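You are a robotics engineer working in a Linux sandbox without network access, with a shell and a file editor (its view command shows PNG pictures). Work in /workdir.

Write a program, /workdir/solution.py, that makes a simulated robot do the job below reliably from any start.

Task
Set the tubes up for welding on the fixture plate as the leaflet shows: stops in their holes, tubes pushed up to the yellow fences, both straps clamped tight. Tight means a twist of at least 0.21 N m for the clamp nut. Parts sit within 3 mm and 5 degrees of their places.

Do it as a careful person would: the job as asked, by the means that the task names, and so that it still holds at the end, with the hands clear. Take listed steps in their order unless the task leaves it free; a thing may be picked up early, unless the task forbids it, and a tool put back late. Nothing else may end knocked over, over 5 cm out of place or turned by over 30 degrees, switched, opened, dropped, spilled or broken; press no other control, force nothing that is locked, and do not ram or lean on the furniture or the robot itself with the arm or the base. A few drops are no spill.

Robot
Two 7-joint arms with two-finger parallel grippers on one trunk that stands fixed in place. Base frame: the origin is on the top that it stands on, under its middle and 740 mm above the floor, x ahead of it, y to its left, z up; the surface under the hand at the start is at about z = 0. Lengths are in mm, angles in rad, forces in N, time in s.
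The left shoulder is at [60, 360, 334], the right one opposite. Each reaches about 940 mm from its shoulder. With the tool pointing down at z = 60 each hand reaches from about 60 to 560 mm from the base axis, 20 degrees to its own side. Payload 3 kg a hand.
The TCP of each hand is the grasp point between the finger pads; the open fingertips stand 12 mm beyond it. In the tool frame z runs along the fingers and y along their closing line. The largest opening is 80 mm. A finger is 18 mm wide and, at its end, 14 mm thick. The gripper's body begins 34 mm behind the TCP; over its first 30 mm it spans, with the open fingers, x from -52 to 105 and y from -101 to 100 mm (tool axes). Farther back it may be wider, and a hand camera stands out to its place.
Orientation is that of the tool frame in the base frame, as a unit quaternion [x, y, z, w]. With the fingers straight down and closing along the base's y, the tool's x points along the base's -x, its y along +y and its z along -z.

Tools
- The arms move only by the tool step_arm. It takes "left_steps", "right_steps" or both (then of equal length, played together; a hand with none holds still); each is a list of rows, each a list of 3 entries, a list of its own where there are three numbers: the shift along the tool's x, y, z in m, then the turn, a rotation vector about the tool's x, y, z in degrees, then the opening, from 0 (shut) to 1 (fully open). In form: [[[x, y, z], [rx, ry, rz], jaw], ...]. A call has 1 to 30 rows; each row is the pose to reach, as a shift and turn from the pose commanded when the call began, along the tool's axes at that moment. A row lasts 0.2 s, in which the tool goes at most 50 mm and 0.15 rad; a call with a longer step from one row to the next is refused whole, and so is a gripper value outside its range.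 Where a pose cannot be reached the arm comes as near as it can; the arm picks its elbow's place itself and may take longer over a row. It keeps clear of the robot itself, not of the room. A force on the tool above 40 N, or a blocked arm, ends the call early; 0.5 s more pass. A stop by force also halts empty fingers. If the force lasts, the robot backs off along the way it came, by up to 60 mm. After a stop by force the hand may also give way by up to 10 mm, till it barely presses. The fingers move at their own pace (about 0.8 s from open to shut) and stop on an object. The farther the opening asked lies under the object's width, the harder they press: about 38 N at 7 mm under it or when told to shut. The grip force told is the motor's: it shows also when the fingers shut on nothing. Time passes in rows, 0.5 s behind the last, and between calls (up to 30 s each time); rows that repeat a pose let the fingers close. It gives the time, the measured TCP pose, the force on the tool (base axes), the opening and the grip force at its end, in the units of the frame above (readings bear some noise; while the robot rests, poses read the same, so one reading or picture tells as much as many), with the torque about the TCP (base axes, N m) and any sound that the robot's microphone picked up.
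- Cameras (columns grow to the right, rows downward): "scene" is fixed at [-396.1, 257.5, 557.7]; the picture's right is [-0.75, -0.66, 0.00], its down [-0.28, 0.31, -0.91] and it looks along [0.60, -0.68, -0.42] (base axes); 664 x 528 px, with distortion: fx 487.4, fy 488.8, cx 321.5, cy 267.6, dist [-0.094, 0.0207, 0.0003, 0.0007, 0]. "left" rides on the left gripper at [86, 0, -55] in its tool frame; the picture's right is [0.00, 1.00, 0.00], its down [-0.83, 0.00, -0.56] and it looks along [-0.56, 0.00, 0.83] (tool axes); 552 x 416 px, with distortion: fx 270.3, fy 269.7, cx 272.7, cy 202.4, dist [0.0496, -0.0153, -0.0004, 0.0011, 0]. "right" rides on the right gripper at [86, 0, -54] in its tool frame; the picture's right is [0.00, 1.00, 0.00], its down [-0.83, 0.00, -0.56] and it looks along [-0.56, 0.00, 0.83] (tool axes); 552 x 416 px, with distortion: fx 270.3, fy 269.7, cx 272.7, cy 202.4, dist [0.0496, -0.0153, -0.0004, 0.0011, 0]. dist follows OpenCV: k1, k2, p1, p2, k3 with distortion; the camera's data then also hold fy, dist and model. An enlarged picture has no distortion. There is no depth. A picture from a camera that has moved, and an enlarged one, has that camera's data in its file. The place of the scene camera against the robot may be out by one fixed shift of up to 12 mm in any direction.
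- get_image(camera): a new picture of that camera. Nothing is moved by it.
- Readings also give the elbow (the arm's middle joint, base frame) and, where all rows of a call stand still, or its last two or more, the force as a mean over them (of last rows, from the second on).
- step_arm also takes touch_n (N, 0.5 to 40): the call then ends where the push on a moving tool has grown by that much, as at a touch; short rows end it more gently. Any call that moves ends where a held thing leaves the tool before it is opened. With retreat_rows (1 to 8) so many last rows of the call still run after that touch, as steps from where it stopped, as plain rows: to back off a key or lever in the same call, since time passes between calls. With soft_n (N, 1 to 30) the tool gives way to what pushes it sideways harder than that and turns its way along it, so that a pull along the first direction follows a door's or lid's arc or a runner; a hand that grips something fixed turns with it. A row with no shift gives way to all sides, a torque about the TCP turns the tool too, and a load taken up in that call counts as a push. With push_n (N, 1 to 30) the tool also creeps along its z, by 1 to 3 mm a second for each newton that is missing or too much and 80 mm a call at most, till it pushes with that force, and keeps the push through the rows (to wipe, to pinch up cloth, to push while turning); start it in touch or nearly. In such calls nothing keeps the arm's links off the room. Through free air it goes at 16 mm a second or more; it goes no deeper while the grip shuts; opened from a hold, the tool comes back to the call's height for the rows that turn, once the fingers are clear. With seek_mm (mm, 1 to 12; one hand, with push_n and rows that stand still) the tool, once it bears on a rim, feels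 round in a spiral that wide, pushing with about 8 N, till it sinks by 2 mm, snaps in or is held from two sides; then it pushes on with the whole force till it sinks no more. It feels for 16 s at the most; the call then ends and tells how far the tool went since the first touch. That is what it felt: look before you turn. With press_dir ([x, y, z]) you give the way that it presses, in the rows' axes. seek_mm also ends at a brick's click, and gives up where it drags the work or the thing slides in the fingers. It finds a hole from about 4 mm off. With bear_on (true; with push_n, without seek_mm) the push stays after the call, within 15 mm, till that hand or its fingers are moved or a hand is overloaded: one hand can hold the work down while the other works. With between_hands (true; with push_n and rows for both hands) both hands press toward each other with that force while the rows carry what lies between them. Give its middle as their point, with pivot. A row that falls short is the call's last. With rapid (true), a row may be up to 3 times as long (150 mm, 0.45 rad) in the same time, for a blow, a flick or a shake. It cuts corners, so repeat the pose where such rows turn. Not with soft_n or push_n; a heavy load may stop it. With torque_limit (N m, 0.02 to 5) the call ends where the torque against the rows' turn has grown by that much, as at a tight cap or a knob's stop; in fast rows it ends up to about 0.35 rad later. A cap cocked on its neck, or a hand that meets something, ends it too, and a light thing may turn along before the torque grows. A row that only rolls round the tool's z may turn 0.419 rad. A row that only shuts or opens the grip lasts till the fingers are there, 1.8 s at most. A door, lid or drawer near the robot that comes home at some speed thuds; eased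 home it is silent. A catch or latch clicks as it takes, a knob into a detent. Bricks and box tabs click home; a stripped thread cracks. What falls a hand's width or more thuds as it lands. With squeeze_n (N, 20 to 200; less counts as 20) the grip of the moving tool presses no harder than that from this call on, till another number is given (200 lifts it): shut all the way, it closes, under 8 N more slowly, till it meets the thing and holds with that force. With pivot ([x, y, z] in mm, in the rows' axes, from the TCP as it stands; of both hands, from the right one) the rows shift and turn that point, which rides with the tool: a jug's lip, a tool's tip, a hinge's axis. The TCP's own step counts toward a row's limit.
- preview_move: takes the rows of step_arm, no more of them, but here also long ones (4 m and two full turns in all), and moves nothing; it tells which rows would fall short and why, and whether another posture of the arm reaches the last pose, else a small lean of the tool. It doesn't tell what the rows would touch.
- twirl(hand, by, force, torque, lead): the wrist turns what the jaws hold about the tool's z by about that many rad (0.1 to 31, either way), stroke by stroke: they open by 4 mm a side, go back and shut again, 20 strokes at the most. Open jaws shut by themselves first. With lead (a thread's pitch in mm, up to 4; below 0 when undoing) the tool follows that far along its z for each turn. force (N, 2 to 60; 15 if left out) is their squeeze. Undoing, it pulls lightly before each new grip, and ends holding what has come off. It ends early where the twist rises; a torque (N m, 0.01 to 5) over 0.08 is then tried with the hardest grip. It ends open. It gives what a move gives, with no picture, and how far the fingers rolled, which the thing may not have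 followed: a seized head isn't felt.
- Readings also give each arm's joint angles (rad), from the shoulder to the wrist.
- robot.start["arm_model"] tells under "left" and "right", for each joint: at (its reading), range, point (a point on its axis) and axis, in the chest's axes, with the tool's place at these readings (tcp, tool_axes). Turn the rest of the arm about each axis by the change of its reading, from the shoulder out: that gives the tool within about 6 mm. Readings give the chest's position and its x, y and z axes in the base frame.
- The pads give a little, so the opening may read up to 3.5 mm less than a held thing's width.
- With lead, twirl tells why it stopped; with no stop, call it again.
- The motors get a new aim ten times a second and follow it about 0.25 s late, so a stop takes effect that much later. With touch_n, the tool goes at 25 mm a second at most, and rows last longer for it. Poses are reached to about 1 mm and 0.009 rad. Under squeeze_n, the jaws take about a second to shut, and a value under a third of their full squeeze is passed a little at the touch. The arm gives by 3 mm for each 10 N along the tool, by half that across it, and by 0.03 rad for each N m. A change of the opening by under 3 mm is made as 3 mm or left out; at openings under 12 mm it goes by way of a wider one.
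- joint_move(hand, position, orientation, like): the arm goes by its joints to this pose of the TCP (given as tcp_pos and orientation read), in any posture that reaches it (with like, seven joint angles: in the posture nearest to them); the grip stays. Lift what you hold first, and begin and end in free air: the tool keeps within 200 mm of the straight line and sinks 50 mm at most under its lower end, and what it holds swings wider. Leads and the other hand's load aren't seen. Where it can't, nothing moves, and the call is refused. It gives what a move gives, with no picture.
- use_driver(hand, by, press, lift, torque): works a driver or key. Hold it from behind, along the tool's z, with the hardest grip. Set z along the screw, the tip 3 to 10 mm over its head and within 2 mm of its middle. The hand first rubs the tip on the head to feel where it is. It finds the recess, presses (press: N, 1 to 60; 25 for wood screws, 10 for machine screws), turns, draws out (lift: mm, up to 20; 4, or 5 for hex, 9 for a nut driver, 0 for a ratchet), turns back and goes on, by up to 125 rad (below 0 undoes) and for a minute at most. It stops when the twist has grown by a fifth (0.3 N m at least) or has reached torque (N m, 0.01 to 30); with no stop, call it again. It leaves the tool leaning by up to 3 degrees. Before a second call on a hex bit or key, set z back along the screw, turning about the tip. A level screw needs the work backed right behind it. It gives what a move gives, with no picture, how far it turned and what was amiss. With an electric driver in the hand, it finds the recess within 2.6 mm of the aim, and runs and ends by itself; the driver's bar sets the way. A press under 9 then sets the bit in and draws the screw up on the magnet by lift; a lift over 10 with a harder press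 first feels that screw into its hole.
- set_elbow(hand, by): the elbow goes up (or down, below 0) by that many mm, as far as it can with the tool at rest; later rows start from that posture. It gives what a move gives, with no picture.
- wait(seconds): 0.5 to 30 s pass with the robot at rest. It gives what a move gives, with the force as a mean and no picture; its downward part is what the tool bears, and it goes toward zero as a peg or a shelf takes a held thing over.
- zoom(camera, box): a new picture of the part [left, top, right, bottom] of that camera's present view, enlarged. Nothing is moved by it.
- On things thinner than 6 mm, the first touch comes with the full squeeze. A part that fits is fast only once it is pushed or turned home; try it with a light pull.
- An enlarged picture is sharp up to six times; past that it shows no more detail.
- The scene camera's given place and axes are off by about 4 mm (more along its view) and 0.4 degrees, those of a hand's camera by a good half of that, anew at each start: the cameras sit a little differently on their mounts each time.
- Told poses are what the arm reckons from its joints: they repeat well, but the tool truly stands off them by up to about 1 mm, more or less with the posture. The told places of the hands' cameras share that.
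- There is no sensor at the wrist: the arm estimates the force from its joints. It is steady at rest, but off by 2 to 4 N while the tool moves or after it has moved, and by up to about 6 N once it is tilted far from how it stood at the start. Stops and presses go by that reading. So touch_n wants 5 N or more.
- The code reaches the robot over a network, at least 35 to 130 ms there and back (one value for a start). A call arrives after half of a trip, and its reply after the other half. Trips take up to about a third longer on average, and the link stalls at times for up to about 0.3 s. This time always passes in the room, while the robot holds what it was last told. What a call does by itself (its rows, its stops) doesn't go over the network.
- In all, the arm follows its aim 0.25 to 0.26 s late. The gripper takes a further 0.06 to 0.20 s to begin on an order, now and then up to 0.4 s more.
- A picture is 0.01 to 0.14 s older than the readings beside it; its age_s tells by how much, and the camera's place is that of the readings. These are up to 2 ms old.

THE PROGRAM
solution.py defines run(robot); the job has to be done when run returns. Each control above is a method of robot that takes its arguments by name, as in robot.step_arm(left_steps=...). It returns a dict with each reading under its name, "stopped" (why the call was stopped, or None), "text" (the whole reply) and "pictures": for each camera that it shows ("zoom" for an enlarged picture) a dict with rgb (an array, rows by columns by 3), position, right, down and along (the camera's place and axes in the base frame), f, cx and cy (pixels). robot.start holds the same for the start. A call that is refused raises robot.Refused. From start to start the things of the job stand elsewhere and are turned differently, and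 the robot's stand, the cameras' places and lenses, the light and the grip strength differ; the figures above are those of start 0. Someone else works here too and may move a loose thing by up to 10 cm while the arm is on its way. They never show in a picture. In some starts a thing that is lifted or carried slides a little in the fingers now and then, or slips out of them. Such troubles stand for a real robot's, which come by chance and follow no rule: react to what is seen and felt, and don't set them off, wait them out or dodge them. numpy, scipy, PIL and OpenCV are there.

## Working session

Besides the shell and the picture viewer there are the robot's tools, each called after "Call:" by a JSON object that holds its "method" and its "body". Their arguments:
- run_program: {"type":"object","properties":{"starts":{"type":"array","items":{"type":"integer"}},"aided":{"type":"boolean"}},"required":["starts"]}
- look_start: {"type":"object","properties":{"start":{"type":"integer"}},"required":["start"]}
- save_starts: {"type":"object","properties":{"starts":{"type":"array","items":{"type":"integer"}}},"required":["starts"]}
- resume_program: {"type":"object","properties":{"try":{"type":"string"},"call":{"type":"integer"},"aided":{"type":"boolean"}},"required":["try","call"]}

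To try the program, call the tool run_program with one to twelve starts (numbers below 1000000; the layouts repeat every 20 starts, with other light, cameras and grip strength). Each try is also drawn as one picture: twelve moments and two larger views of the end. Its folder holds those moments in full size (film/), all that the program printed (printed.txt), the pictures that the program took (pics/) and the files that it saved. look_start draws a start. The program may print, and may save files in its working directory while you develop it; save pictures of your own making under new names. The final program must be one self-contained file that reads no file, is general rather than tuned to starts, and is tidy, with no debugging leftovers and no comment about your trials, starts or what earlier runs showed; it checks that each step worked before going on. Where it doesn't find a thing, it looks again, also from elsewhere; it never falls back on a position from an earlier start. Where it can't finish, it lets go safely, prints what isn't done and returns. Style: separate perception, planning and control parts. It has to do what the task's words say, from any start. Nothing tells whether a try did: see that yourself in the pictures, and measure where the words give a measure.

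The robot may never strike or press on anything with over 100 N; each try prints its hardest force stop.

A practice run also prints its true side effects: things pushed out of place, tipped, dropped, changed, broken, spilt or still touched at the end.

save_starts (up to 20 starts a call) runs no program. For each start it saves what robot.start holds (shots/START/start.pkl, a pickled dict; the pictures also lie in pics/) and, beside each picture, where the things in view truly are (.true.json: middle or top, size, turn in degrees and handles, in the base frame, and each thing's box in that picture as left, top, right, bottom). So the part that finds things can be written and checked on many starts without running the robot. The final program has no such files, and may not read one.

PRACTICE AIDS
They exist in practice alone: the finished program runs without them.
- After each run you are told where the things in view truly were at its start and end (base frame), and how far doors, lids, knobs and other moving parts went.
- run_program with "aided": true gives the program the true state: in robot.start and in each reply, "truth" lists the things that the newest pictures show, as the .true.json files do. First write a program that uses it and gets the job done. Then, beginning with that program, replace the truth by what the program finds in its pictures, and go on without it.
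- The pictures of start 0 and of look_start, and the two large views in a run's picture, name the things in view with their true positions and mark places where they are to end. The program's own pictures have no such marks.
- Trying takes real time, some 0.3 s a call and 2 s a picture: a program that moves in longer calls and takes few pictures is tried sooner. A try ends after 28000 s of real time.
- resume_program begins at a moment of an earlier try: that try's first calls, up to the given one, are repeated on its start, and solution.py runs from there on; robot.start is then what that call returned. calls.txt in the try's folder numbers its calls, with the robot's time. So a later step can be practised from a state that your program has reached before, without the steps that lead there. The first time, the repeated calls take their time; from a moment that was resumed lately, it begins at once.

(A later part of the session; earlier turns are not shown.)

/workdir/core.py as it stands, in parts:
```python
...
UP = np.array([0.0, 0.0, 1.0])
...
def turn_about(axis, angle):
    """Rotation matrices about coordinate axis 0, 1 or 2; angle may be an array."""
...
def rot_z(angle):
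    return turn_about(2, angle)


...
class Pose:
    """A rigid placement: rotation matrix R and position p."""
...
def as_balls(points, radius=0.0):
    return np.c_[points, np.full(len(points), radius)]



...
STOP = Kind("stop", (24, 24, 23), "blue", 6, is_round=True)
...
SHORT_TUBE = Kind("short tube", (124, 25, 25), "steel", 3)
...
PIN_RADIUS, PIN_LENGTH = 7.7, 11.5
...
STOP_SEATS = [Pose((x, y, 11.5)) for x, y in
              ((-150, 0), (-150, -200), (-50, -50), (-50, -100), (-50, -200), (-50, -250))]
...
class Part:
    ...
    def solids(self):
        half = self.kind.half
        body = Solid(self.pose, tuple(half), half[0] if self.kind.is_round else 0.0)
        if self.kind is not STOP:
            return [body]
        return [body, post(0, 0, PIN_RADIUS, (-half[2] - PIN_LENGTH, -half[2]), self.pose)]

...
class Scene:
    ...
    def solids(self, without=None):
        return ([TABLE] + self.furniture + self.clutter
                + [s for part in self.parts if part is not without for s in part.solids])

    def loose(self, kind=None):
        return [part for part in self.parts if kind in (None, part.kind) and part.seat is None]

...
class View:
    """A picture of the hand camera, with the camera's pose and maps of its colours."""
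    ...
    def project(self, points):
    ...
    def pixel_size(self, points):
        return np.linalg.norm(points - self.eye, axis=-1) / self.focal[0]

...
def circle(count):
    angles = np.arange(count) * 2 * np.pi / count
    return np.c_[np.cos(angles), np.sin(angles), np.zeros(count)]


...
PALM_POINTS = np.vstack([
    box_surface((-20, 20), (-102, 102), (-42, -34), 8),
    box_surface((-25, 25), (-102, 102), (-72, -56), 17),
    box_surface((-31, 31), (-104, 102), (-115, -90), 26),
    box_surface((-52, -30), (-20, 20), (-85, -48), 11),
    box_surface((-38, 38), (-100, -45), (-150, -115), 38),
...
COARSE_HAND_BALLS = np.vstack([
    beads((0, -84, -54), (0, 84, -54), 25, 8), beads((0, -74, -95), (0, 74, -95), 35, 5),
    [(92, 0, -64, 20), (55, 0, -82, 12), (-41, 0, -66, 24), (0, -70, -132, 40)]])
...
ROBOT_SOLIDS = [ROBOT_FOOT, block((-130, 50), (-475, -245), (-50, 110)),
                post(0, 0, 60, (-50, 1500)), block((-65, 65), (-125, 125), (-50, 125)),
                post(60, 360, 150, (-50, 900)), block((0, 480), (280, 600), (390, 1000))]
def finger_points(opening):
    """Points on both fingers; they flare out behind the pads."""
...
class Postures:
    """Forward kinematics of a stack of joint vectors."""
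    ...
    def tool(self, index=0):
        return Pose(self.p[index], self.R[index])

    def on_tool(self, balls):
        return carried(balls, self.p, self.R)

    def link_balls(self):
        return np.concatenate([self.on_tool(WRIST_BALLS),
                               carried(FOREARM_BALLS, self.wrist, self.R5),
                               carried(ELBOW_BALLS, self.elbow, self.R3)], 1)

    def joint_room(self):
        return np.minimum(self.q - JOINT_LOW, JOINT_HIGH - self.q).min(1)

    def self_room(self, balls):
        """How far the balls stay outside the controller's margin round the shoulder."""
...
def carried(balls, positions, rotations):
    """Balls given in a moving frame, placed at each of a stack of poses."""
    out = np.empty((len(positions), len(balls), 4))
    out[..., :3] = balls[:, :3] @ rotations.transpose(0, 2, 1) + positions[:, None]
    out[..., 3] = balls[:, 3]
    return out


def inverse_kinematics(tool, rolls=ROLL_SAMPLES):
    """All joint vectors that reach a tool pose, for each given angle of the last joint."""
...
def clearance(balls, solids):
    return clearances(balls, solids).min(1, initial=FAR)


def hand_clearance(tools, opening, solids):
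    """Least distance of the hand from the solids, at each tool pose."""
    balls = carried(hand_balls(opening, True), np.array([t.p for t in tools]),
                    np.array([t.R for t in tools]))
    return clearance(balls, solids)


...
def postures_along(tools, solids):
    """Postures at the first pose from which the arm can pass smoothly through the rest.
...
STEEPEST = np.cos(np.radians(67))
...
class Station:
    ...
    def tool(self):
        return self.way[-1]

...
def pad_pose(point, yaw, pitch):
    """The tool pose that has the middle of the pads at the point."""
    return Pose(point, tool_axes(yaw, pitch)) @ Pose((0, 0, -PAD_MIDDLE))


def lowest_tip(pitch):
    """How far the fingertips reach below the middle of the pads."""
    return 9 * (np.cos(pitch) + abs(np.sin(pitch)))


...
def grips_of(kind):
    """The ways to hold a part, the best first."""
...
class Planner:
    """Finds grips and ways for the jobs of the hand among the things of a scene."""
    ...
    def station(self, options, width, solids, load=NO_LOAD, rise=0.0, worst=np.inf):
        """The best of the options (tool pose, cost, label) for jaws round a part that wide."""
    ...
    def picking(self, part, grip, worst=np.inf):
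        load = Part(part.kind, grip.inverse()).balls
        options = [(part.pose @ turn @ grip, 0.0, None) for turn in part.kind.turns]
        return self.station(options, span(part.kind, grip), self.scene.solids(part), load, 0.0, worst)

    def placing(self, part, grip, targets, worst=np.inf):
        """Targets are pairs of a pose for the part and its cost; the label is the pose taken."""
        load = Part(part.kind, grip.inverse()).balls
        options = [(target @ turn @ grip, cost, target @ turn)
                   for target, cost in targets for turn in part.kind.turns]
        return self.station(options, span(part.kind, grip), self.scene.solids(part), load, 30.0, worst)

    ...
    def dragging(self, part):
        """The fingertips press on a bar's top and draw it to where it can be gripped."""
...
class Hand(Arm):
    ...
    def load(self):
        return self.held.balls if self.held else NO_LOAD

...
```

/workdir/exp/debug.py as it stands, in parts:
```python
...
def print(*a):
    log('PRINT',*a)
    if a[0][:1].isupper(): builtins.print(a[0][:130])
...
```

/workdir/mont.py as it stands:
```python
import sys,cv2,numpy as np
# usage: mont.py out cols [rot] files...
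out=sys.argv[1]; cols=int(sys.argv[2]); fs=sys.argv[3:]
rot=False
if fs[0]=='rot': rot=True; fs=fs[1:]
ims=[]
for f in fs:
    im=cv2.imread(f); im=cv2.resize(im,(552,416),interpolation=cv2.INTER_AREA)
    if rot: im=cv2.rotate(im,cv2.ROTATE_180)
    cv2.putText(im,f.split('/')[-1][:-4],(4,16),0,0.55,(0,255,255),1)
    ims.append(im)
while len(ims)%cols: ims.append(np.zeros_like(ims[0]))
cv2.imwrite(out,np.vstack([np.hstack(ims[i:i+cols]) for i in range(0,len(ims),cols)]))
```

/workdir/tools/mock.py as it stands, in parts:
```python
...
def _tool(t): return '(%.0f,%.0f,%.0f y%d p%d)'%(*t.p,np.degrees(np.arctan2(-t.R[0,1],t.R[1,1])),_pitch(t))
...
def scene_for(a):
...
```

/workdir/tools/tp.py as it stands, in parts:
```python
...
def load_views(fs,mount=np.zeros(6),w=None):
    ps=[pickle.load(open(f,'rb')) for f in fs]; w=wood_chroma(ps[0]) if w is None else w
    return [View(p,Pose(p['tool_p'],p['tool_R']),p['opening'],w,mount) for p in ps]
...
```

```bash
cd /workdir && export OMP_NUM_THREADS=1 OPENBLAS_NUM_THREADS=1; (timeout 200 python3 tools/mock.py -v 16 > /tmp/m1.txt 2>&1 &  (for l in 17 18 19; do timeout 100 python3 tools/mock.py $l; done > /tmp/m2.txt 2>&1); wait); tail -8 /tmp/m1.txt | cut -c1-200; cat /tmp/m2.txt | cut -c1-330; cat > /tmp/ls.py <<'E'
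import sys; sys.path.insert(0,'/workdir/tools')
from mock import *
for a in sys.argv[1:]:
    sc=scene_for(a); print(a,'plate',sc.plate.p,'wall',sc.bench[1][0],[(p.kind.name[:5],*p.pose.p[:2].round().astype(int).tolist(),int(np.degrees(p.pose.yaw)),'' if p.is_upright else 'L%d'%np.degrees(np.arctan2(p.pose.R[1,2],p.pose.R[0,2]))) for p in sc.parts])
E
python3 /tmp/ls.py 3 16 18 19 | tr -d "'"
```

```text
pick the stop at (179, -527) cost 0.6 0.2 0.5 (180,-527,29 y-165 p-15) -> (216,-365,37 y149 p-15) 40.0 40.0 7s
pick the stop at (338, -457) cost 0.0 0.7 0.3 (338,-457,29 y90 p0) -> (315,-215,38 y29 p0) 40.0 40.0 12s
pick the stop at (60, -579) cost 0.0 1.0 0.2 (60,-579,29 y-45 p0) -> (315,-265,38 y29 p0) 40.0 40.0 16s
pick the stop at (399, -658) cost 0.6 0.9 0.1 (399,-657,29 y-90 p-15) -> (314,-366,37 y45 p-15) 40.0 40.0 21s
pick the stop at (96, -629) cost 0.6 1.0 0.1 (96,-628,29 y-60 p-15) -> (314,-416,37 y45 p-15) 40.0 40.0 23s
pick the long tube at (347, 46) cost 0.0 0.3 2.2 (347,46,20 y-179 p0) -> (370,-274,40 y90 p0) 41.0 31.0 26s
pick the long tube at (300, 104) cost 0.0 0.4 0.3 (300,104,20 y-177 p0) -> (262,-274,40 y90 p0) 41.0 41.0 29s
pick the short tube at (466, -88) cost 3.4 0.3 3.0 (469,-112,29 y97 p0) -> (291,-140,54 y0 p0) 41.0 41.0 37s
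17 OK 47s aside:strap; drag:short 25
19 FAIL 15s Looking again: no stop can be gripped.; The job is not finished: stuck.
3 plate [ 365. -215.   20.] wall -746.0 [(long , 443, 79, -2, ), (long , 472, -50, -7, ), (short, 158, -92, -14, ), (short, 493, -260, 69, ), (short, 370, -725, -176, ), (stop, 143, -596, 0, ), (stop, 99, -710, 0, ), (stop, 170, -652, 0, ), (stop, 169, -373, 0, ), (stop, 450, -452, 0, ), (stop, 81, -465, 0, ), (strap, 439, -554, -1, ), (strap, 411, -603, 1, ), (nut, 490, -681, 6, ), (nut, 506, -503, 158, )]
16 plate [ 365. -165.   20.] wall -696.0 [(long , 300, 104, 3, ), (long , 347, 46, 1, ), (short, 115, -78, -17, ), (short, 466, -88, 97, ), (short, 453, -613, 180, ), (stop, 466, -360, 0, ), (stop, 338, -457, 0, ), (stop, 96, -629, 0, ), (stop, 60, -579, 0, ), (stop, 399, -658, 0, ), (stop, 179, -527, 0, ), (strap, 419, -511, -3, ), (strap, 414, -569, 1, ), (nut, 496, -422, -22, ), (nut, 473, -272, -20, )]
18 plate [ 315. -265.   20.] wall -796.0 [(long , 374, 4, 1, ), (long , 294, -54, 0, ), (short, 237, -153, -157, ), (short, 423, -328, -109, ), (short, 352, -716, -1, ), (stop, 411, -512, 0, ), (stop, 345, -587, -91, L-91), (stop, 90, -656, 0, ), (stop, 400, -557, 0, ), (stop, 369, -656, 0, ), (stop, 296, -595, 0, ), (strap, 443, -603, -179, ), (strap, 430, -761, 1, ), (nut, 438, -177, 94, ), (nut, 438, -438, -103, )]
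19 plate [ 365. -365.   20.] wall -896.0 [(long , 469, -81, 0, ), (long , 231, -180, -14, ), (short, 293, -270, 5, ), (short, 446, -225, 8, ), (short, 394, -848, 165, ), (stop, 270, -661, 0, ), (stop, 137, -619, 0, ), (stop, 210, -877, 0, ), (stop, 137, -435, -177, L-177), (stop, 623, -782, 0, ), (stop, 137, -794, 0, ), (strap, 423, -688, -5, ), (strap, 462, -760, 3, ), (nut, 475, -449, -176, ), (nut, 458, -526, 73, )]
```

```bash
cd /workdir && export OMP_NUM_THREADS=1 OPENBLAS_NUM_THREADS=1; cat > /tmp/bf.py <<'E'
import sys; sys.path.insert(0,'/workdir/tools')
from mock import *
def search(sc,pose,without,grips,turns,w):
    out=[]
    sol=sc.solids(without)
    for name,g in grips:
        T=[pose@t@g for t in turns]; T=[t for t in T if -t.R[2,2]>STEEPEST and abs(t.R[2,1])<0.2]
        if not T: continue
        P=np.array([t.p for t in T]); R=np.array([t.R for t in T])
        f=clearance(carried(as_balls(finger_points(w)),P,R),ROBOT_SOLIDS); pm=clearance(carried(as_balls(PALM_POINTS),P,R),ROBOT_SOLIDS); e=hand_clearance(T,w,sol)
        s=np.minimum.reduce([f+5,pm+2,e-1]); k=s.argmax()
        out.append((s[k],name,_t(T[k]),f[k],pm[k],e[k],T[k]))
    out.sort(key=lambda o:-o[0])
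    for o in out[:5]: print('  %.1f'%o[0],o[1],o[2],'fin %.1f palm %.1f env %.1f'%o[3:6],'postures',len(postures_along([o[6]],sol)[0]))
import mock; _t=mock._tool
turns=[Pose(R=r) for r in rot_z(np.radians(np.arange(0,360,5)))]
G=[((d,a,r),pad_pose((a,0,r),0,np.radians(d))) for d in (-44,-40,-36,-32,-25,0,30,40,45,48,52,56,60,64) for a in (-7,-4,0,4,7) for r in (7,11)]
for L,xy in (('3',(169,-373)),('3',(81,-465)),('19',(137,-435))):
    sc=scene_for(L); p=min(sc.parts,key=lambda p:np.linalg.norm(p.pose.p[:2]-xy)); print(L,p)
    search(sc,p.pose,p,G+[((d,a,r),pad_pose((a,0,r),0,np.radians(d))) for d in (90,110,125,140,-90,-110,-125,-140) for a in (-5,0,5) for r in (-6,0,6)],turns,30.)
    if not p.is_upright:
        eo=Pose((0,0,-PIN_LENGTH/2),turn_about(0,np.pi/2)); search(sc,p.pose,p,[((y,a,r),eo@pad_pose((a,0,r),y,0)) for y in (0,np.pi) for a in (-4,0,4) for r in (0,3,6)],turns,40.5)
sc=scene_for('18'); print('18 seat'); search(sc,sc.plate@STOP_SEATS[0],None,G,turns,30.)
E
python3 /tmp/bf.py; grep -n "" runs/014*/printed.txt | head -5 | cut -c1-200; ls exp
```

```text
3 the stop at (169, -373)
  -1.0 (-32, -7, 7) (177,-374,33 y170 p-32) fin 2.4 palm -3.0 env 1.7 postures 9
  -1.0 (-32, -7, 11) (177,-374,37 y170 p-32) fin 2.4 palm -3.0 env 3.6 postures 6
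  -1.6 (56, 4, 11) (175,-373,36 y0 p56) fin -3.5 palm -2.2 env -0.6 postures 0
  -1.6 (56, 7, 11) (178,-373,36 y0 p56) fin -0.5 palm 0.8 env -0.6 postures 0
  -2.3 (-36, -7, 11) (177,-377,36 y150 p-36) fin -4.2 palm -2.7 env -1.3 postures 0
3 the stop at (81, -465)
  7.6 (64, 7, 11) (85,-474,35 y-64 p64) fin 2.6 palm 20.2 env 9.6 postures 35
  7.5 (60, 7, 7) (85,-474,32 y-64 p60) fin 2.5 palm 12.8 env 10.5 postures 34
  7.5 (60, 7, 11) (85,-474,36 y-64 p60) fin 2.5 palm 12.8 env 14.5 postures 33
  7.4 (56, 7, 7) (85,-474,32 y-64 p56) fin 2.4 palm 5.4 env 14.1 postures 32
  7.4 (56, 7, 11) (85,-474,36 y-64 p56) fin 2.4 palm 5.4 env 18.1 postures 32
19 the stop at (137, -435)
  -10.5 (140, -5, -6) (146,-435,9 y3 p50) fin -15.5 palm -10.2 env -8.4 postures 29
  -10.5 (140, 0, -6) (146,-435,14 y3 p50) fin -15.5 palm -10.2 env -9.1 postures 27
  -10.9 (140, 5, -6) (146,-435,19 y3 p50) fin -15.5 palm -10.2 env -9.9 postures 28
  -13.7 (140, 5, 0) (140,-436,19 y3 p51) fin -18.7 palm -15.7 env -10.0 postures 27
  -14.4 (140, 0, 0) (140,-436,14 y3 p51) fin -19.4 palm -15.7 env -9.9 postures 25
  -5.5 (3.141592653589793, -4, 6) (144,-445,14 y-87 p55) fin -9.9 palm -7.5 env -3.0 postures 31
  -6.3 (0, -4, 6) (143,-443,17 y93 p-35) fin -10.3 palm -8.3 env 1.2 postures 16
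  -6.5 (3.141592653589793, 0, 6) (143,-443,16 y-87 p60) fin -11.5 palm -7.4 env -4.5 postures 32
  -6.9 (0, -4, 3) (143,-442,15 y93 p-35) fin -11.9 palm -8.3 env -1.2 postures 15
  -7.1 (3.141592653589793, -4, 3) (143,-442,12 y-87 p55) fin -12.1 palm -7.6 env -4.7 postures 32
18 seat
  9.5 (-25, -4, 11) (168,-261,45 y-125 p-25) fin 20.5 palm 7.7 env 10.5 postures 16
  9.1 (-32, 4, 11) (163,-267,45 y-130 p-32) fin 14.5 palm 9.8 env 10.1 postures 0
  8.9 (-32, 0, 11) (166,-264,45 y-130 p-32) fin 18.5 palm 13.8 env 9.9 postures 0
  8.8 (48, 4, 11) (166,-259,45 y85 p48) fin 7.2 palm 8.0 env 9.8 postures 26
  8.8 (48, 7, 11) (167,-256,45 y80 p48) fin 11.4 palm 9.7 env 9.8 postures 27
1:(169, -373, 28)  -40  . -33  -9 | . -21  -3 | . -11  -6 | .  -7 -44 | . -16 -48 | . -24   1 | . -48  -9 |
2:(169, -373, 28)  -30  . -40 -18 | . -21   3 | . -17   3 | . -14   3 | . -19   3 | . -24   3 | . -54 -18 |
3:(169, -373, 28)  -20  . -47 -27 | . -30  -5 | . -28  -9 | . -25 -10 | . -30  -9 | . -31  -5 | . -61 -27 |
4:(169, -373, 28)   20  . -47 -27 | . -49 -26 | . -54 -46 | . -54 -54 | . -54 -46 | . -38 -26 | . -61 -27 |
5:(169, -373, 28)   35  . -37 -14 | . -38 -16 | . -38 -25 | . -38 -28 | . -38 -25 | . -33 -16 | . -51 -14 |
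collect.py
common.py
debug.py
probe.py
probe_jm.py
probe_shape.py
survey.py
touch.py
truth.py
```

```bash
cd /workdir && export OMP_NUM_THREADS=1 OPENBLAS_NUM_THREADS=1
cat > /tmp/b2.py <<'E'
import sys; sys.path.insert(0,'/workdir/tools')
from mock import *
import mock
sc=scene_for('16'); pl=Planner(sc)
for p in sc.loose(SHORT_TUBE):
    t=time.time(); r=[(round(g.cost,1),mock._tool(s.tool),round(s.cost,1)) for g in grips_of(SHORT_TUBE) for s in [pl.picking(p,g.tool)] if s]; print(p,len(r),r[:3],'%.1fs'%(time.time()-t),flush=True)
    if not r:
        t=time.time(); d=pl.dragging(p); print('  drag',d and (d.target.p-p.pose.p,mock._tool(d.station.way[2])),'%.1fs'%(time.time()-t),flush=True)
print([(c.pose.p.round(),c.half) for c in sc.clutter if c.pose.p[1]<250])
sc=scene_for('18'); pl=Planner(sc); p=sc.loose(STOP)[0]
for g in grips_of(STOP):
    t=time.time(); s=pl.placing(p,g.tool,[(sc.plate@STOP_SEATS[0],0)])
    if s: print(round(g.cost,1),g.tool.p,mock._tool(s.tool),round(s.cost,1),'%.1fs'%(time.time()-t))
E
timeout 500 python3 /tmp/b2.py
```

```text
the short tube at (115, -78) 0 [] 2.2s
  drag None 12.6s
the short tube at (466, -88) 84 [(np.float64(0.0), '(466,-88,20 y97 p0)', np.float64(0.5)), (np.float64(0.4), '(465,-76,20 y-83 p0)', np.float64(0.3)), (np.float64(0.4), '(465,-76,20 y97 p0)', np.float64(0.3))] 4.3s
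the short tube at (453, -613) 0 [] 2.0s
  drag None 1.0s
[(array([331., 194.,  22.]), (np.float64(21.0), np.float64(21.0), np.float64(22.0)))]
2.3 [9.4 0.  8.8] (165,-256,40 y90 p53) 0.7 0.1s
3.3 [ 7.5  0.  11.7] (165,-258,43 y90 p56) 0.3 0.1s
3.3 [ 9.4  0.  11.8] (167,-256,43 y74 p53) 0.3 0.1s
```

```bash
cd /workdir && export OMP_NUM_THREADS=1 OPENBLAS_NUM_THREADS=1; cat > /tmp/b2.py <<'E'
import sys; sys.path.insert(0,'/workdir/tools')
from mock import *
import mock
sc=scene_for('16'); pl=Planner(sc); p=sc.loose(SHORT_TUBE)[0]; sol=sc.solids(p)
rows=[]
for off in (-45,-24,0,24,45):
  for deg in (-30,-15,0,15,30,45,55):
    s=''
    for turn in SHORT_TUBE.turns:
        t=p.pose@turn@pad_pose((off,0,12.5-12+lowest_tip(np.radians(deg))),0,np.radians(deg))
        q=inverse_kinematics(t); 
        if len(q):
            arm=Postures(q); links=arm.link_balls(); moving=np.concatenate([links[:,:-3],arm.on_tool(COARSE_HAND_BALLS)],1)
            a,b,c=250*(arm.joint_room()-.03),arm.self_room(moving),clearance(links,sol+ROBOT_SOLIDS)-12; k=np.minimum.reduce([a,b,c]).argmax(); x='%4.0f%4.0f%4.0f'%(a[k],b[k],c[k])
        else: x='   no IK    '
        s+=' | env%4.0f rob%4.0f %s'%(hand_clearance([t],35.,sol)[0],hand_clearance([t],35.,ROBOT_SOLIDS)[0],x)
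    if off in(-45,0,45): print('%4d%4d'%(off,deg),s)
E
timeout 500 python3 /tmp/b2.py; python3 mont.py v/t.png 2 shots/16/pics/000_scene.png shots/16/pics/000_left.png 2>&1 | tail -1; ls shots/16/pics
```

```text
 -45 -30  | env  13 rob -52   -5 112 -77 | env  -8 rob  69   51  72  54
 -45 -15  | env  13 rob -55   27  62 -72 | env   8 rob  52   59  98  68
 -45   0  | env  13 rob -50   58  92 -21 | env  13 rob  37   33  35  33
 -45  15  | env  13 rob -32    8  15   7 | env  13 rob  17    2  45   0
 -45  30  | env  13 rob -20   30  95  29 | env  13 rob  -4   13  55 -54
 -45  45  | env  13 rob -14   43  69  41 | env  13 rob -18   51  48 -77
 -45  55  | env  12 rob -14   21  27  17 | env  12 rob -35   65  66 -77
   0 -30  | env  13 rob -65   40  67 -77 | env  -7 rob  25   46  98  61
   0 -15  | env  13 rob -63   24  65 -40 | env   6 rob   9   68  96  42
   0   0  | env  13 rob -45   11  98  12 | env  13 rob  -6   15  39  13
   0  15  | env  13 rob -28   68  92  42 | env  13 rob -26   38  67 -40
   0  30  | env  13 rob  -8   45  98  61 | env  13 rob -41   -4  61 -77
   0  45  | env   6 rob  16   47  70  34 | env  13 rob -55   50  71 -77
   0  55  | env  -4 rob  29   60  75  15 | env  12 rob -57   71  79 -76
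  45 -30  | env  13 rob -34   15  58 -54 | env   7 rob -18   56  93  29
  45 -15  | env  13 rob -29    3  45   0 | env  13 rob -34    9  14   7
  45   0  | env  13 rob -15   41  96  22 | env  13 rob -49   59  79 -21
  45  15  | env  13 rob   6   58  97  68 | env  13 rob -60   44  69 -72
  45  30  | env   3 rob  34   47  70  59 | env  13 rob -65    7  63 -77
  45  45  | env  -7 rob  59   47  52  34 | env  13 rob -64   69  78 -72
  45  55  | env  -8 rob  72   25  49   8 | env  12 rob -65   80  90 -70
000_left.json
000_left.png
000_left.true.json
000_right.json
000_right.png
000_right.true.json
000_scene.json
000_scene.png
000_scene.true.json
```

View /workdir/v/t.png

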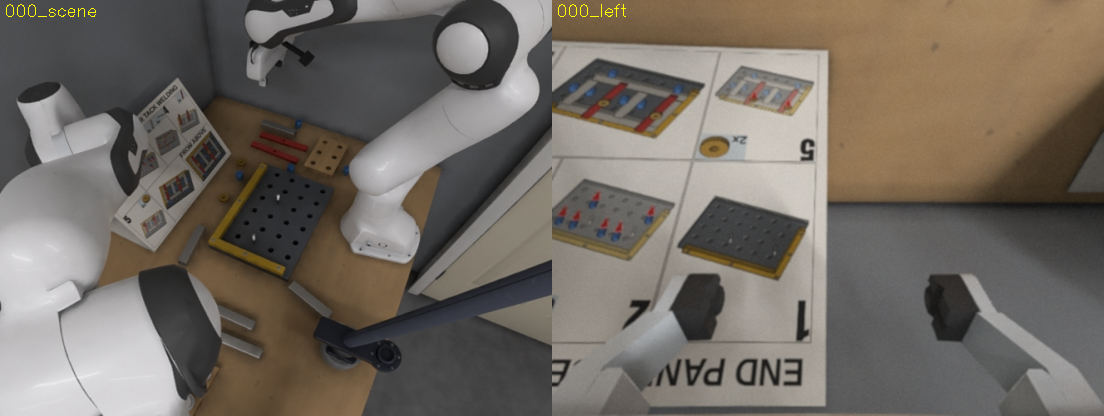

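```bash
cd /workdir && export OMP_NUM_THREADS=1 OPENBLAS_NUM_THREADS=1; cat > /tmp/cl.py <<'E'
import sys,json; sys.path.insert(0,'/workdir/tools')
from tp import *
S=eval(sys.argv[1]); ims=[]
def add(v):
    u=v.project(np.array([[0,0,50.]]))[0]
    if not(60<u[0]<v.rgb.shape[1]-60 and 60<u[1]<v.rgb.shape[0]-50): return
    k=v.pixel_size(np.array([0,0,50.]))*1.25; im=cv2.resize((255*(v.rgb[:,:,::-1].clip(0,255)/255)**.6).astype(np.uint8),None,fx=k,fy=k,interpolation=cv2.INTER_CUBIC)
    for s in S:
        h=np.array(s.half); L=[]
        if s.rounding: L=[circle(60)*h[0]+z*UP for z in (-h[2],h[2])]
        else:
            for kx in range(3):
                for a,b in itertools.product((1,-1),(1,-1)):
                    P=np.zeros((40,3)); P[:,kx]=np.linspace(-1,1,40); P[:,(kx+1)%3]=a; P[:,(kx+2)%3]=b; L.append(P*h)
        for q in (v.project(s.pose(np.vstack(L)))+.5)*k: cv2.circle(im,(int(q[0]),int(q[1])),0,(0,255,255),-1)
    im=cv2.copyMakeBorder(im,200,200,200,200,0); c=(u*k).astype(int)+200; ims.append(im[c[1]-160:c[1]+160,c[0]-190:c[0]+190])
for s in (16,0,3,5,8,11,13):
    p=pickle.load(open(f'shots/{s}/start.pkl','rb'))['pictures']['scene']; View.beside_fingers=lambda s,o:np.ones(s.rgb.shape[:2],np.float32)
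    add(View(p,Pose(),80,np.zeros(2),np.zeros(6)))
ims=ims[:4]
for d in sorted(glob.glob('data2/*')):
    for v in load_views(sorted(glob.glob(d+'/s*.pkl'))):
        if len(ims)<6: add(v)
ims+=[ims[0]*0]*(-len(ims)%3)
cv2.imwrite('v/t.png',np.vstack([np.hstack(ims[i:i+3]) for i in range(0,len(ims),3)]))
E
python3 /tmp/cl.py "[block((-40,40),(-100,60),(60,100)),post(0,0,50,(0,40))]"
```

```text
(no output)
```

View /workdir/v/t.png

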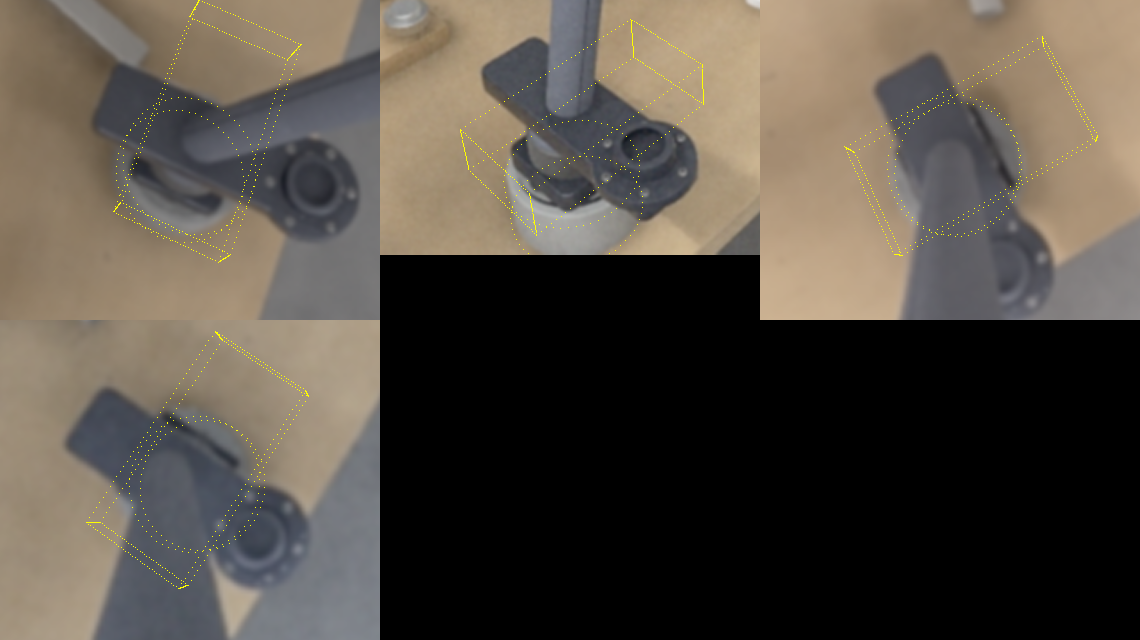

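```bash
cd /workdir; ls; wc -l src/*.py
```

```text
__pycache__
build.sh
core.py
data
data2
exp
kin1.py
lib0.py
mont.py
pics
runs
shots
solution.py
src
start0
tools
v
    16 src/00_head.py
   134 src/10_geometry.py
   172 src/20_things.py
   309 src/30_views.py
   381 src/35_survey.py
   144 src/40_arm_model.py
   175 src/45_paths.py
   382 src/50_handling.py
    86 src/60_control.py
   113 src/62_hand.py
   161 src/70_lookout.py
   347 src/80_job.py
  2420 total
```

```bash
cd /workdir; cat src/00_head.py src/10_geometry.py src/20_things.py
```

```text
"""Sets an end panel up for tack welding on the fixture plate, as the leaflet shows.

Parts: geometry, perception, planning, control and the job itself.
Lengths are in mm, angles in rad and forces in N unless a name says otherwise.
"""
import itertools
import re
from dataclasses import dataclass, field, replace
from functools import lru_cache

import cv2
import numpy as np
from scipy.optimize import least_squares
from scipy.sparse.csgraph import dijkstra
from scipy.spatial.transform import Rotation


# ======================================================================================
# Geometry
# ======================================================================================

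UP = np.array([0.0, 0.0, 1.0])


class Trouble(Exception):
    """A step did not work out; the caller may try it another way."""


class Misfit(Trouble):
    """A plan does not fit, though all things are where they are known to be."""


def first(results):
    """The first result that is something, or None."""
    return next(filter(None, results), None)


def unit(v):
    v = np.asarray(v, float)
    return v / np.linalg.norm(v, axis=-1, keepdims=True)


def turn_about(axis, angle):
    """Rotation matrices about coordinate axis 0, 1 or 2; angle may be an array."""
    angle = np.asarray(angle, float)
    i, j = (axis + 1) % 3, (axis + 2) % 3
    m = np.zeros(angle.shape + (3, 3))
    m[..., axis, axis] = 1.0
    m[..., i, i] = m[..., j, j] = np.cos(angle)
    m[..., j, i] = np.sin(angle)
    m[..., i, j] = -m[..., j, i]
    return m


def rot_y(angle):
    return turn_about(1, angle)


def rot_z(angle):
    return turn_about(2, angle)


def wrap(angle, period=2 * np.pi):
    return (angle + period / 2) % period - period / 2


class Pose:
    """A rigid placement: rotation matrix R and position p."""

    def __init__(self, p=(0.0, 0.0, 0.0), R=None):
        self.p = np.array(p, float)
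        self.R = np.eye(3) if R is None else np.array(R, float)

    def __matmul__(self, other):
        return Pose(self.p + self.R @ other.p, self.R @ other.R)

    def __call__(self, points):
        return np.asarray(points, float) @ self.R.T + self.p

    def inverse(self):
        return Pose(-self.R.T @ self.p, self.R.T)

    def shifted(self, shift):
        return Pose(self.p + shift, self.R)

    def nudged(self, twist):
        """Moved by a shift and a rotation vector, both along its own axes."""
        return self @ Pose(twist[:3], Rotation.from_rotvec(twist[3:]).as_matrix())

    def twist_to(self, other):
        step = self.inverse() @ other
        return np.r_[step.p, Rotation.from_matrix(step.R).as_rotvec()]

    @property
    def yaw(self):
        return float(np.arctan2(self.R[1, 0], self.R[0, 0]))


def tool_axes(yaw, pitch=0.0):
    """Fingers down. The hand camera faces along yaw; a positive pitch lifts its side."""
    return rot_z(yaw) @ np.diag([-1.0, 1.0, -1.0]) @ rot_y(pitch)


@dataclass(eq=False)
class Solid:
    """A box whose upright edges are rounded; fully rounded, it is a cylinder."""
    pose: Pose
    half: tuple
    rounding: float = 0.0

    def distance(self, points):
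        d = np.abs((points - self.pose.p) @ self.pose.R) - self.half
        a, b = d[..., 0] + self.rounding, d[..., 1] + self.rounding
        flat = (np.hypot(np.maximum(a, 0), np.maximum(b, 0))
                + np.minimum(np.maximum(a, b), 0) - self.rounding)
        return (np.hypot(np.maximum(flat, 0), np.maximum(d[..., 2], 0))
                + np.minimum(np.maximum(flat, d[..., 2]), 0))

    def bounds(self):
        reach = np.abs(self.pose.R) @ self.half
        return self.pose.p - reach, self.pose.p + reach


def block(x, y, z, frame=None):
    """The solid between the given limits along the axes of a frame."""
    limits = np.array([x, y, z], float)
    return Solid((frame or Pose()) @ Pose(limits.mean(1)), tuple(np.ptp(limits, axis=1) / 2))


def post(x, y, radius, z, frame=None):
    centre = Pose((x, y, (z[0] + z[1]) / 2))
    return Solid((frame or Pose()) @ centre, (radius, radius, (z[1] - z[0]) / 2), radius)


def box_surface(x, y, z, spacing):
    """Points on the faces of a box."""
    lines = [np.linspace(a, b, int(np.ceil(abs(b - a) / spacing)) + 1) for a, b in (x, y, z)]
    points = np.stack(np.meshgrid(*lines, indexing="ij"), -1).reshape(-1, 3)
    on_face = (points == points.min(0)) | (points == points.max(0))
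    return points[on_face.any(1)]


def beads(start, end, radius, count):
    """A row of balls as rows of x, y, z, radius."""
    return np.c_[np.linspace(start, end, count), np.full(count, radius)]


def as_balls(points, radius=0.0):
    return np.c_[points, np.full(len(points), radius)]



# ======================================================================================
# The things of the job, and the set-up that the leaflet shows
# ======================================================================================

@dataclass(frozen=True)
class Kind:
    """A sort of part. Its frame is in the middle of its body, x along a bar, z up."""
    name: str
    size: tuple
    colour: str
    count: int
    is_round: bool = False
    bore: float = 0.0

    @property
    def width(self):
        return self.size[1]

    @property
    def half(self):
        return np.array(self.size) / 2

    @property
    def turns(self):
        """Turns about its z that leave it looking the same."""
        return [Pose(R=r) for r in rot_z(np.arange(0, 6.28, np.pi / (12 if self.is_round else 1)))]


STOP = Kind("stop", (24, 24, 23), "blue", 6, is_round=True)
LONG_TUBE = Kind("long tube", (275, 25, 25), "steel", 2)
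SHORT_TUBE = Kind("short tube", (124, 25, 25), "steel", 3)
STRAP = Kind("strap", (170, 22, 12), "red", 2, bore=9.5)
NUT = Kind("nut", (30, 30, 12), "brass", 2, is_round=True, bore=8.6)
KINDS = (STOP, LONG_TUBE, SHORT_TUBE, STRAP, NUT)
PIN_RADIUS, PIN_LENGTH = 7.7, 11.5
STOP_PROFILES = ([(11.7, -11.5), (11.7, 8.5), (10, 11.5)], [(7.3, -23), (7.3, -11.5)])
NUT_PROFILE = [(14.8, -2), (14.8, 5.3), (14.2, 6)]       # of its knurled disc, above a hub

# The plate's frame is on its top, in the hole next to the corner of the fences.
PLATE_HEIGHT = 20.0
HOLE_PITCH = 50.0
FENCE = 38.0
STUDS = [(-50.0, 0.0), (-50.0, -150.0)]
STUD_HEIGHT = 48.0
HOLES = np.array([(x, y, 0.0) for x in -HOLE_PITCH * np.arange(4)
                  for y in -HOLE_PITCH * np.arange(6) if (x, y) not in STUDS])
ACROSS = rot_z(np.pi / 2)
STOP_SEATS = [Pose((x, y, 11.5)) for x, y in
              ((-150, 0), (-150, -200), (-50, -50), (-50, -100), (-50, -200), (-50, -250))]
FAR_TUBE_SEAT = Pose((25.5, -99.5, 12.5), ACROSS)
NEAR_TUBE_SEAT = Pose((-123.5, -99.5, 12.5), ACROSS)
SHORT_TUBE_SEATS = [Pose((-49, y, 12.5)) for y in (25.5, -75, -225)]
STRAP_SEATS = [Pose((x, y, 31)) for x, y in STUDS]
NUT_SEATS = [Pose((x, y, 43)) for x, y in STUDS]
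SEATS = {STOP: STOP_SEATS, LONG_TUBE: [FAR_TUBE_SEAT, NEAR_TUBE_SEAT],
         SHORT_TUBE: SHORT_TUBE_SEATS, STRAP: STRAP_SEATS, NUT: NUT_SEATS}

LEAFLET_WIDTH, LEAFLET_LENGTH, LEAFLET_DEPTH, LEAFLET_LEAN = 420.0, 306.0, 193.0, np.radians(30)
BLOCK_HALF, BLOCK_HEIGHT = (48.0, 75.0), 18.0


@dataclass(eq=False)
class Part:
    kind: Kind
    pose: Pose
    seat: Pose = None        # its place on the fixture, once it is there
    done: set = field(default_factory=set)       # the steps that it has been through there

    def __str__(self):
        return f"the {self.kind.name} at ({self.pose.p[0]:.0f}, {self.pose.p[1]:.0f})"

    @property
    def is_upright(self):
        return self.pose.R[2, 2] > 0.9

    @property
    def solids(self):
        half = self.kind.half
        body = Solid(self.pose, tuple(half), half[0] if self.kind.is_round else 0.0)
        if self.kind is not STOP:
            return [body]
        return [body, post(0, 0, PIN_RADIUS, (-half[2] - PIN_LENGTH, -half[2]), self.pose)]

    @property
    def balls(self):
        """Its shape as balls, for checks against solids."""
        x, y, z = self.kind.half
        if self.kind.is_round:
            local = beads((0, 0, 0), (0, 0, -z if self.kind is STOP else 0), x + 1, 2)
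        else:
            local = as_balls(box_surface((-x, x), (-y, y), (-z, z), 13))
        return np.c_[self.pose(local[:, :3]), local[:, 3]]


def span(kind, grip):
    """A part's size between the jaws; a stop may be held end on."""
    return kind.size[2] + PIN_LENGTH if abs(grip.R[2, 1]) > 0.7 else kind.width


def resting_height(kind):
    """Of a part's middle above what it stands on."""
    return kind.half[2] + (PIN_LENGTH if kind is STOP else 0)


def lying_axes(heading):
    """A stop on its side, its top end toward the heading."""
    return rot_z(heading) @ rot_y(np.pi / 2)


def fixture_solids(plate):
    outer = FENCE + 20
    return ([block((-178, 60), (-278, 60), (-PLATE_HEIGHT, 0), plate),
             block((FENCE, outer), (-260, outer), (0, 20), plate),
             block((-159, outer), (FENCE, outer), (0, 20), plate)]
            + [post(x, y, 4, (0, STUD_HEIGHT), plate) for x, y in STUDS]
            + [post(x, y, 6, (20, 21.5), plate) for x, y in
               ((48, 48), (48, -100), (48, -250), (-50, 48), (-150, 48))])


def leaflet_solids(foot, width=LEAFLET_WIDTH):
    """The leaning sheet and its stand; foot is the middle of its lower edge, x into it."""
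    across = (-width / 2, width / 2)
    return [block((0, 130), across, (0, LEAFLET_LENGTH), foot @ Pose(R=rot_y(LEAFLET_LEAN))),
            block((0, LEAFLET_DEPTH), across, (0, 4), foot)]


def block_solid(middle):
    return block((-BLOCK_HALF[0], BLOCK_HALF[0]), (-BLOCK_HALF[1], BLOCK_HALF[1]),
                 (0, BLOCK_HEIGHT), middle)


ROBOT_BASES = [s for y in (-360, 360) for s in (
    post(60, y, 76, (0, 330)), block((-100, 65), (y - 98, y + 98), (0, 140)))] + [
    post(0, 0, 45, (0, 1500)), block((-60, 60), (-100, 100), (0, 100))]
TABLE = block((-2000, 2000), (-2000, 2000), (-100, 0))


@dataclass
class Scene:
    """What is known of the bench."""
    plate: Pose = None
    furniture: list = field(default_factory=list)
    clutter: list = field(default_factory=list)
    parts: list = field(default_factory=list)
    bench: tuple = None      # least and greatest x and y of the bench top
    bare: np.ndarray = None  # points of it round which nothing lies

    @property
    def floor(self):
        """The level of the bench top, as the hand camera has it."""
        return self.plate.p[2] - PLATE_HEIGHT

    def solids(self, without=None):
        return ([TABLE] + self.furniture + self.clutter
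                + [s for part in self.parts if part is not without for s in part.solids])

    def loose(self, kind=None):
        return [part for part in self.parts if kind in (None, part.kind) and part.seat is None]

    def without(self, parts):
        return replace(self, parts=[part for part in self.parts if part not in parts])

    def seated(self, seat):
        return first(part for part in self.parts if part.seat is seat)

    def off_seat(self, part, seat):
        """How far a part lies from a seat along and across it, and by how much it is turned."""
        place = self.plate @ seat
        along, across, _ = np.abs(place.inverse()(part.pose.p))
        return along, across, 0.0 if part.kind.is_round else abs(wrap(part.pose.yaw - place.yaw, np.pi))
```

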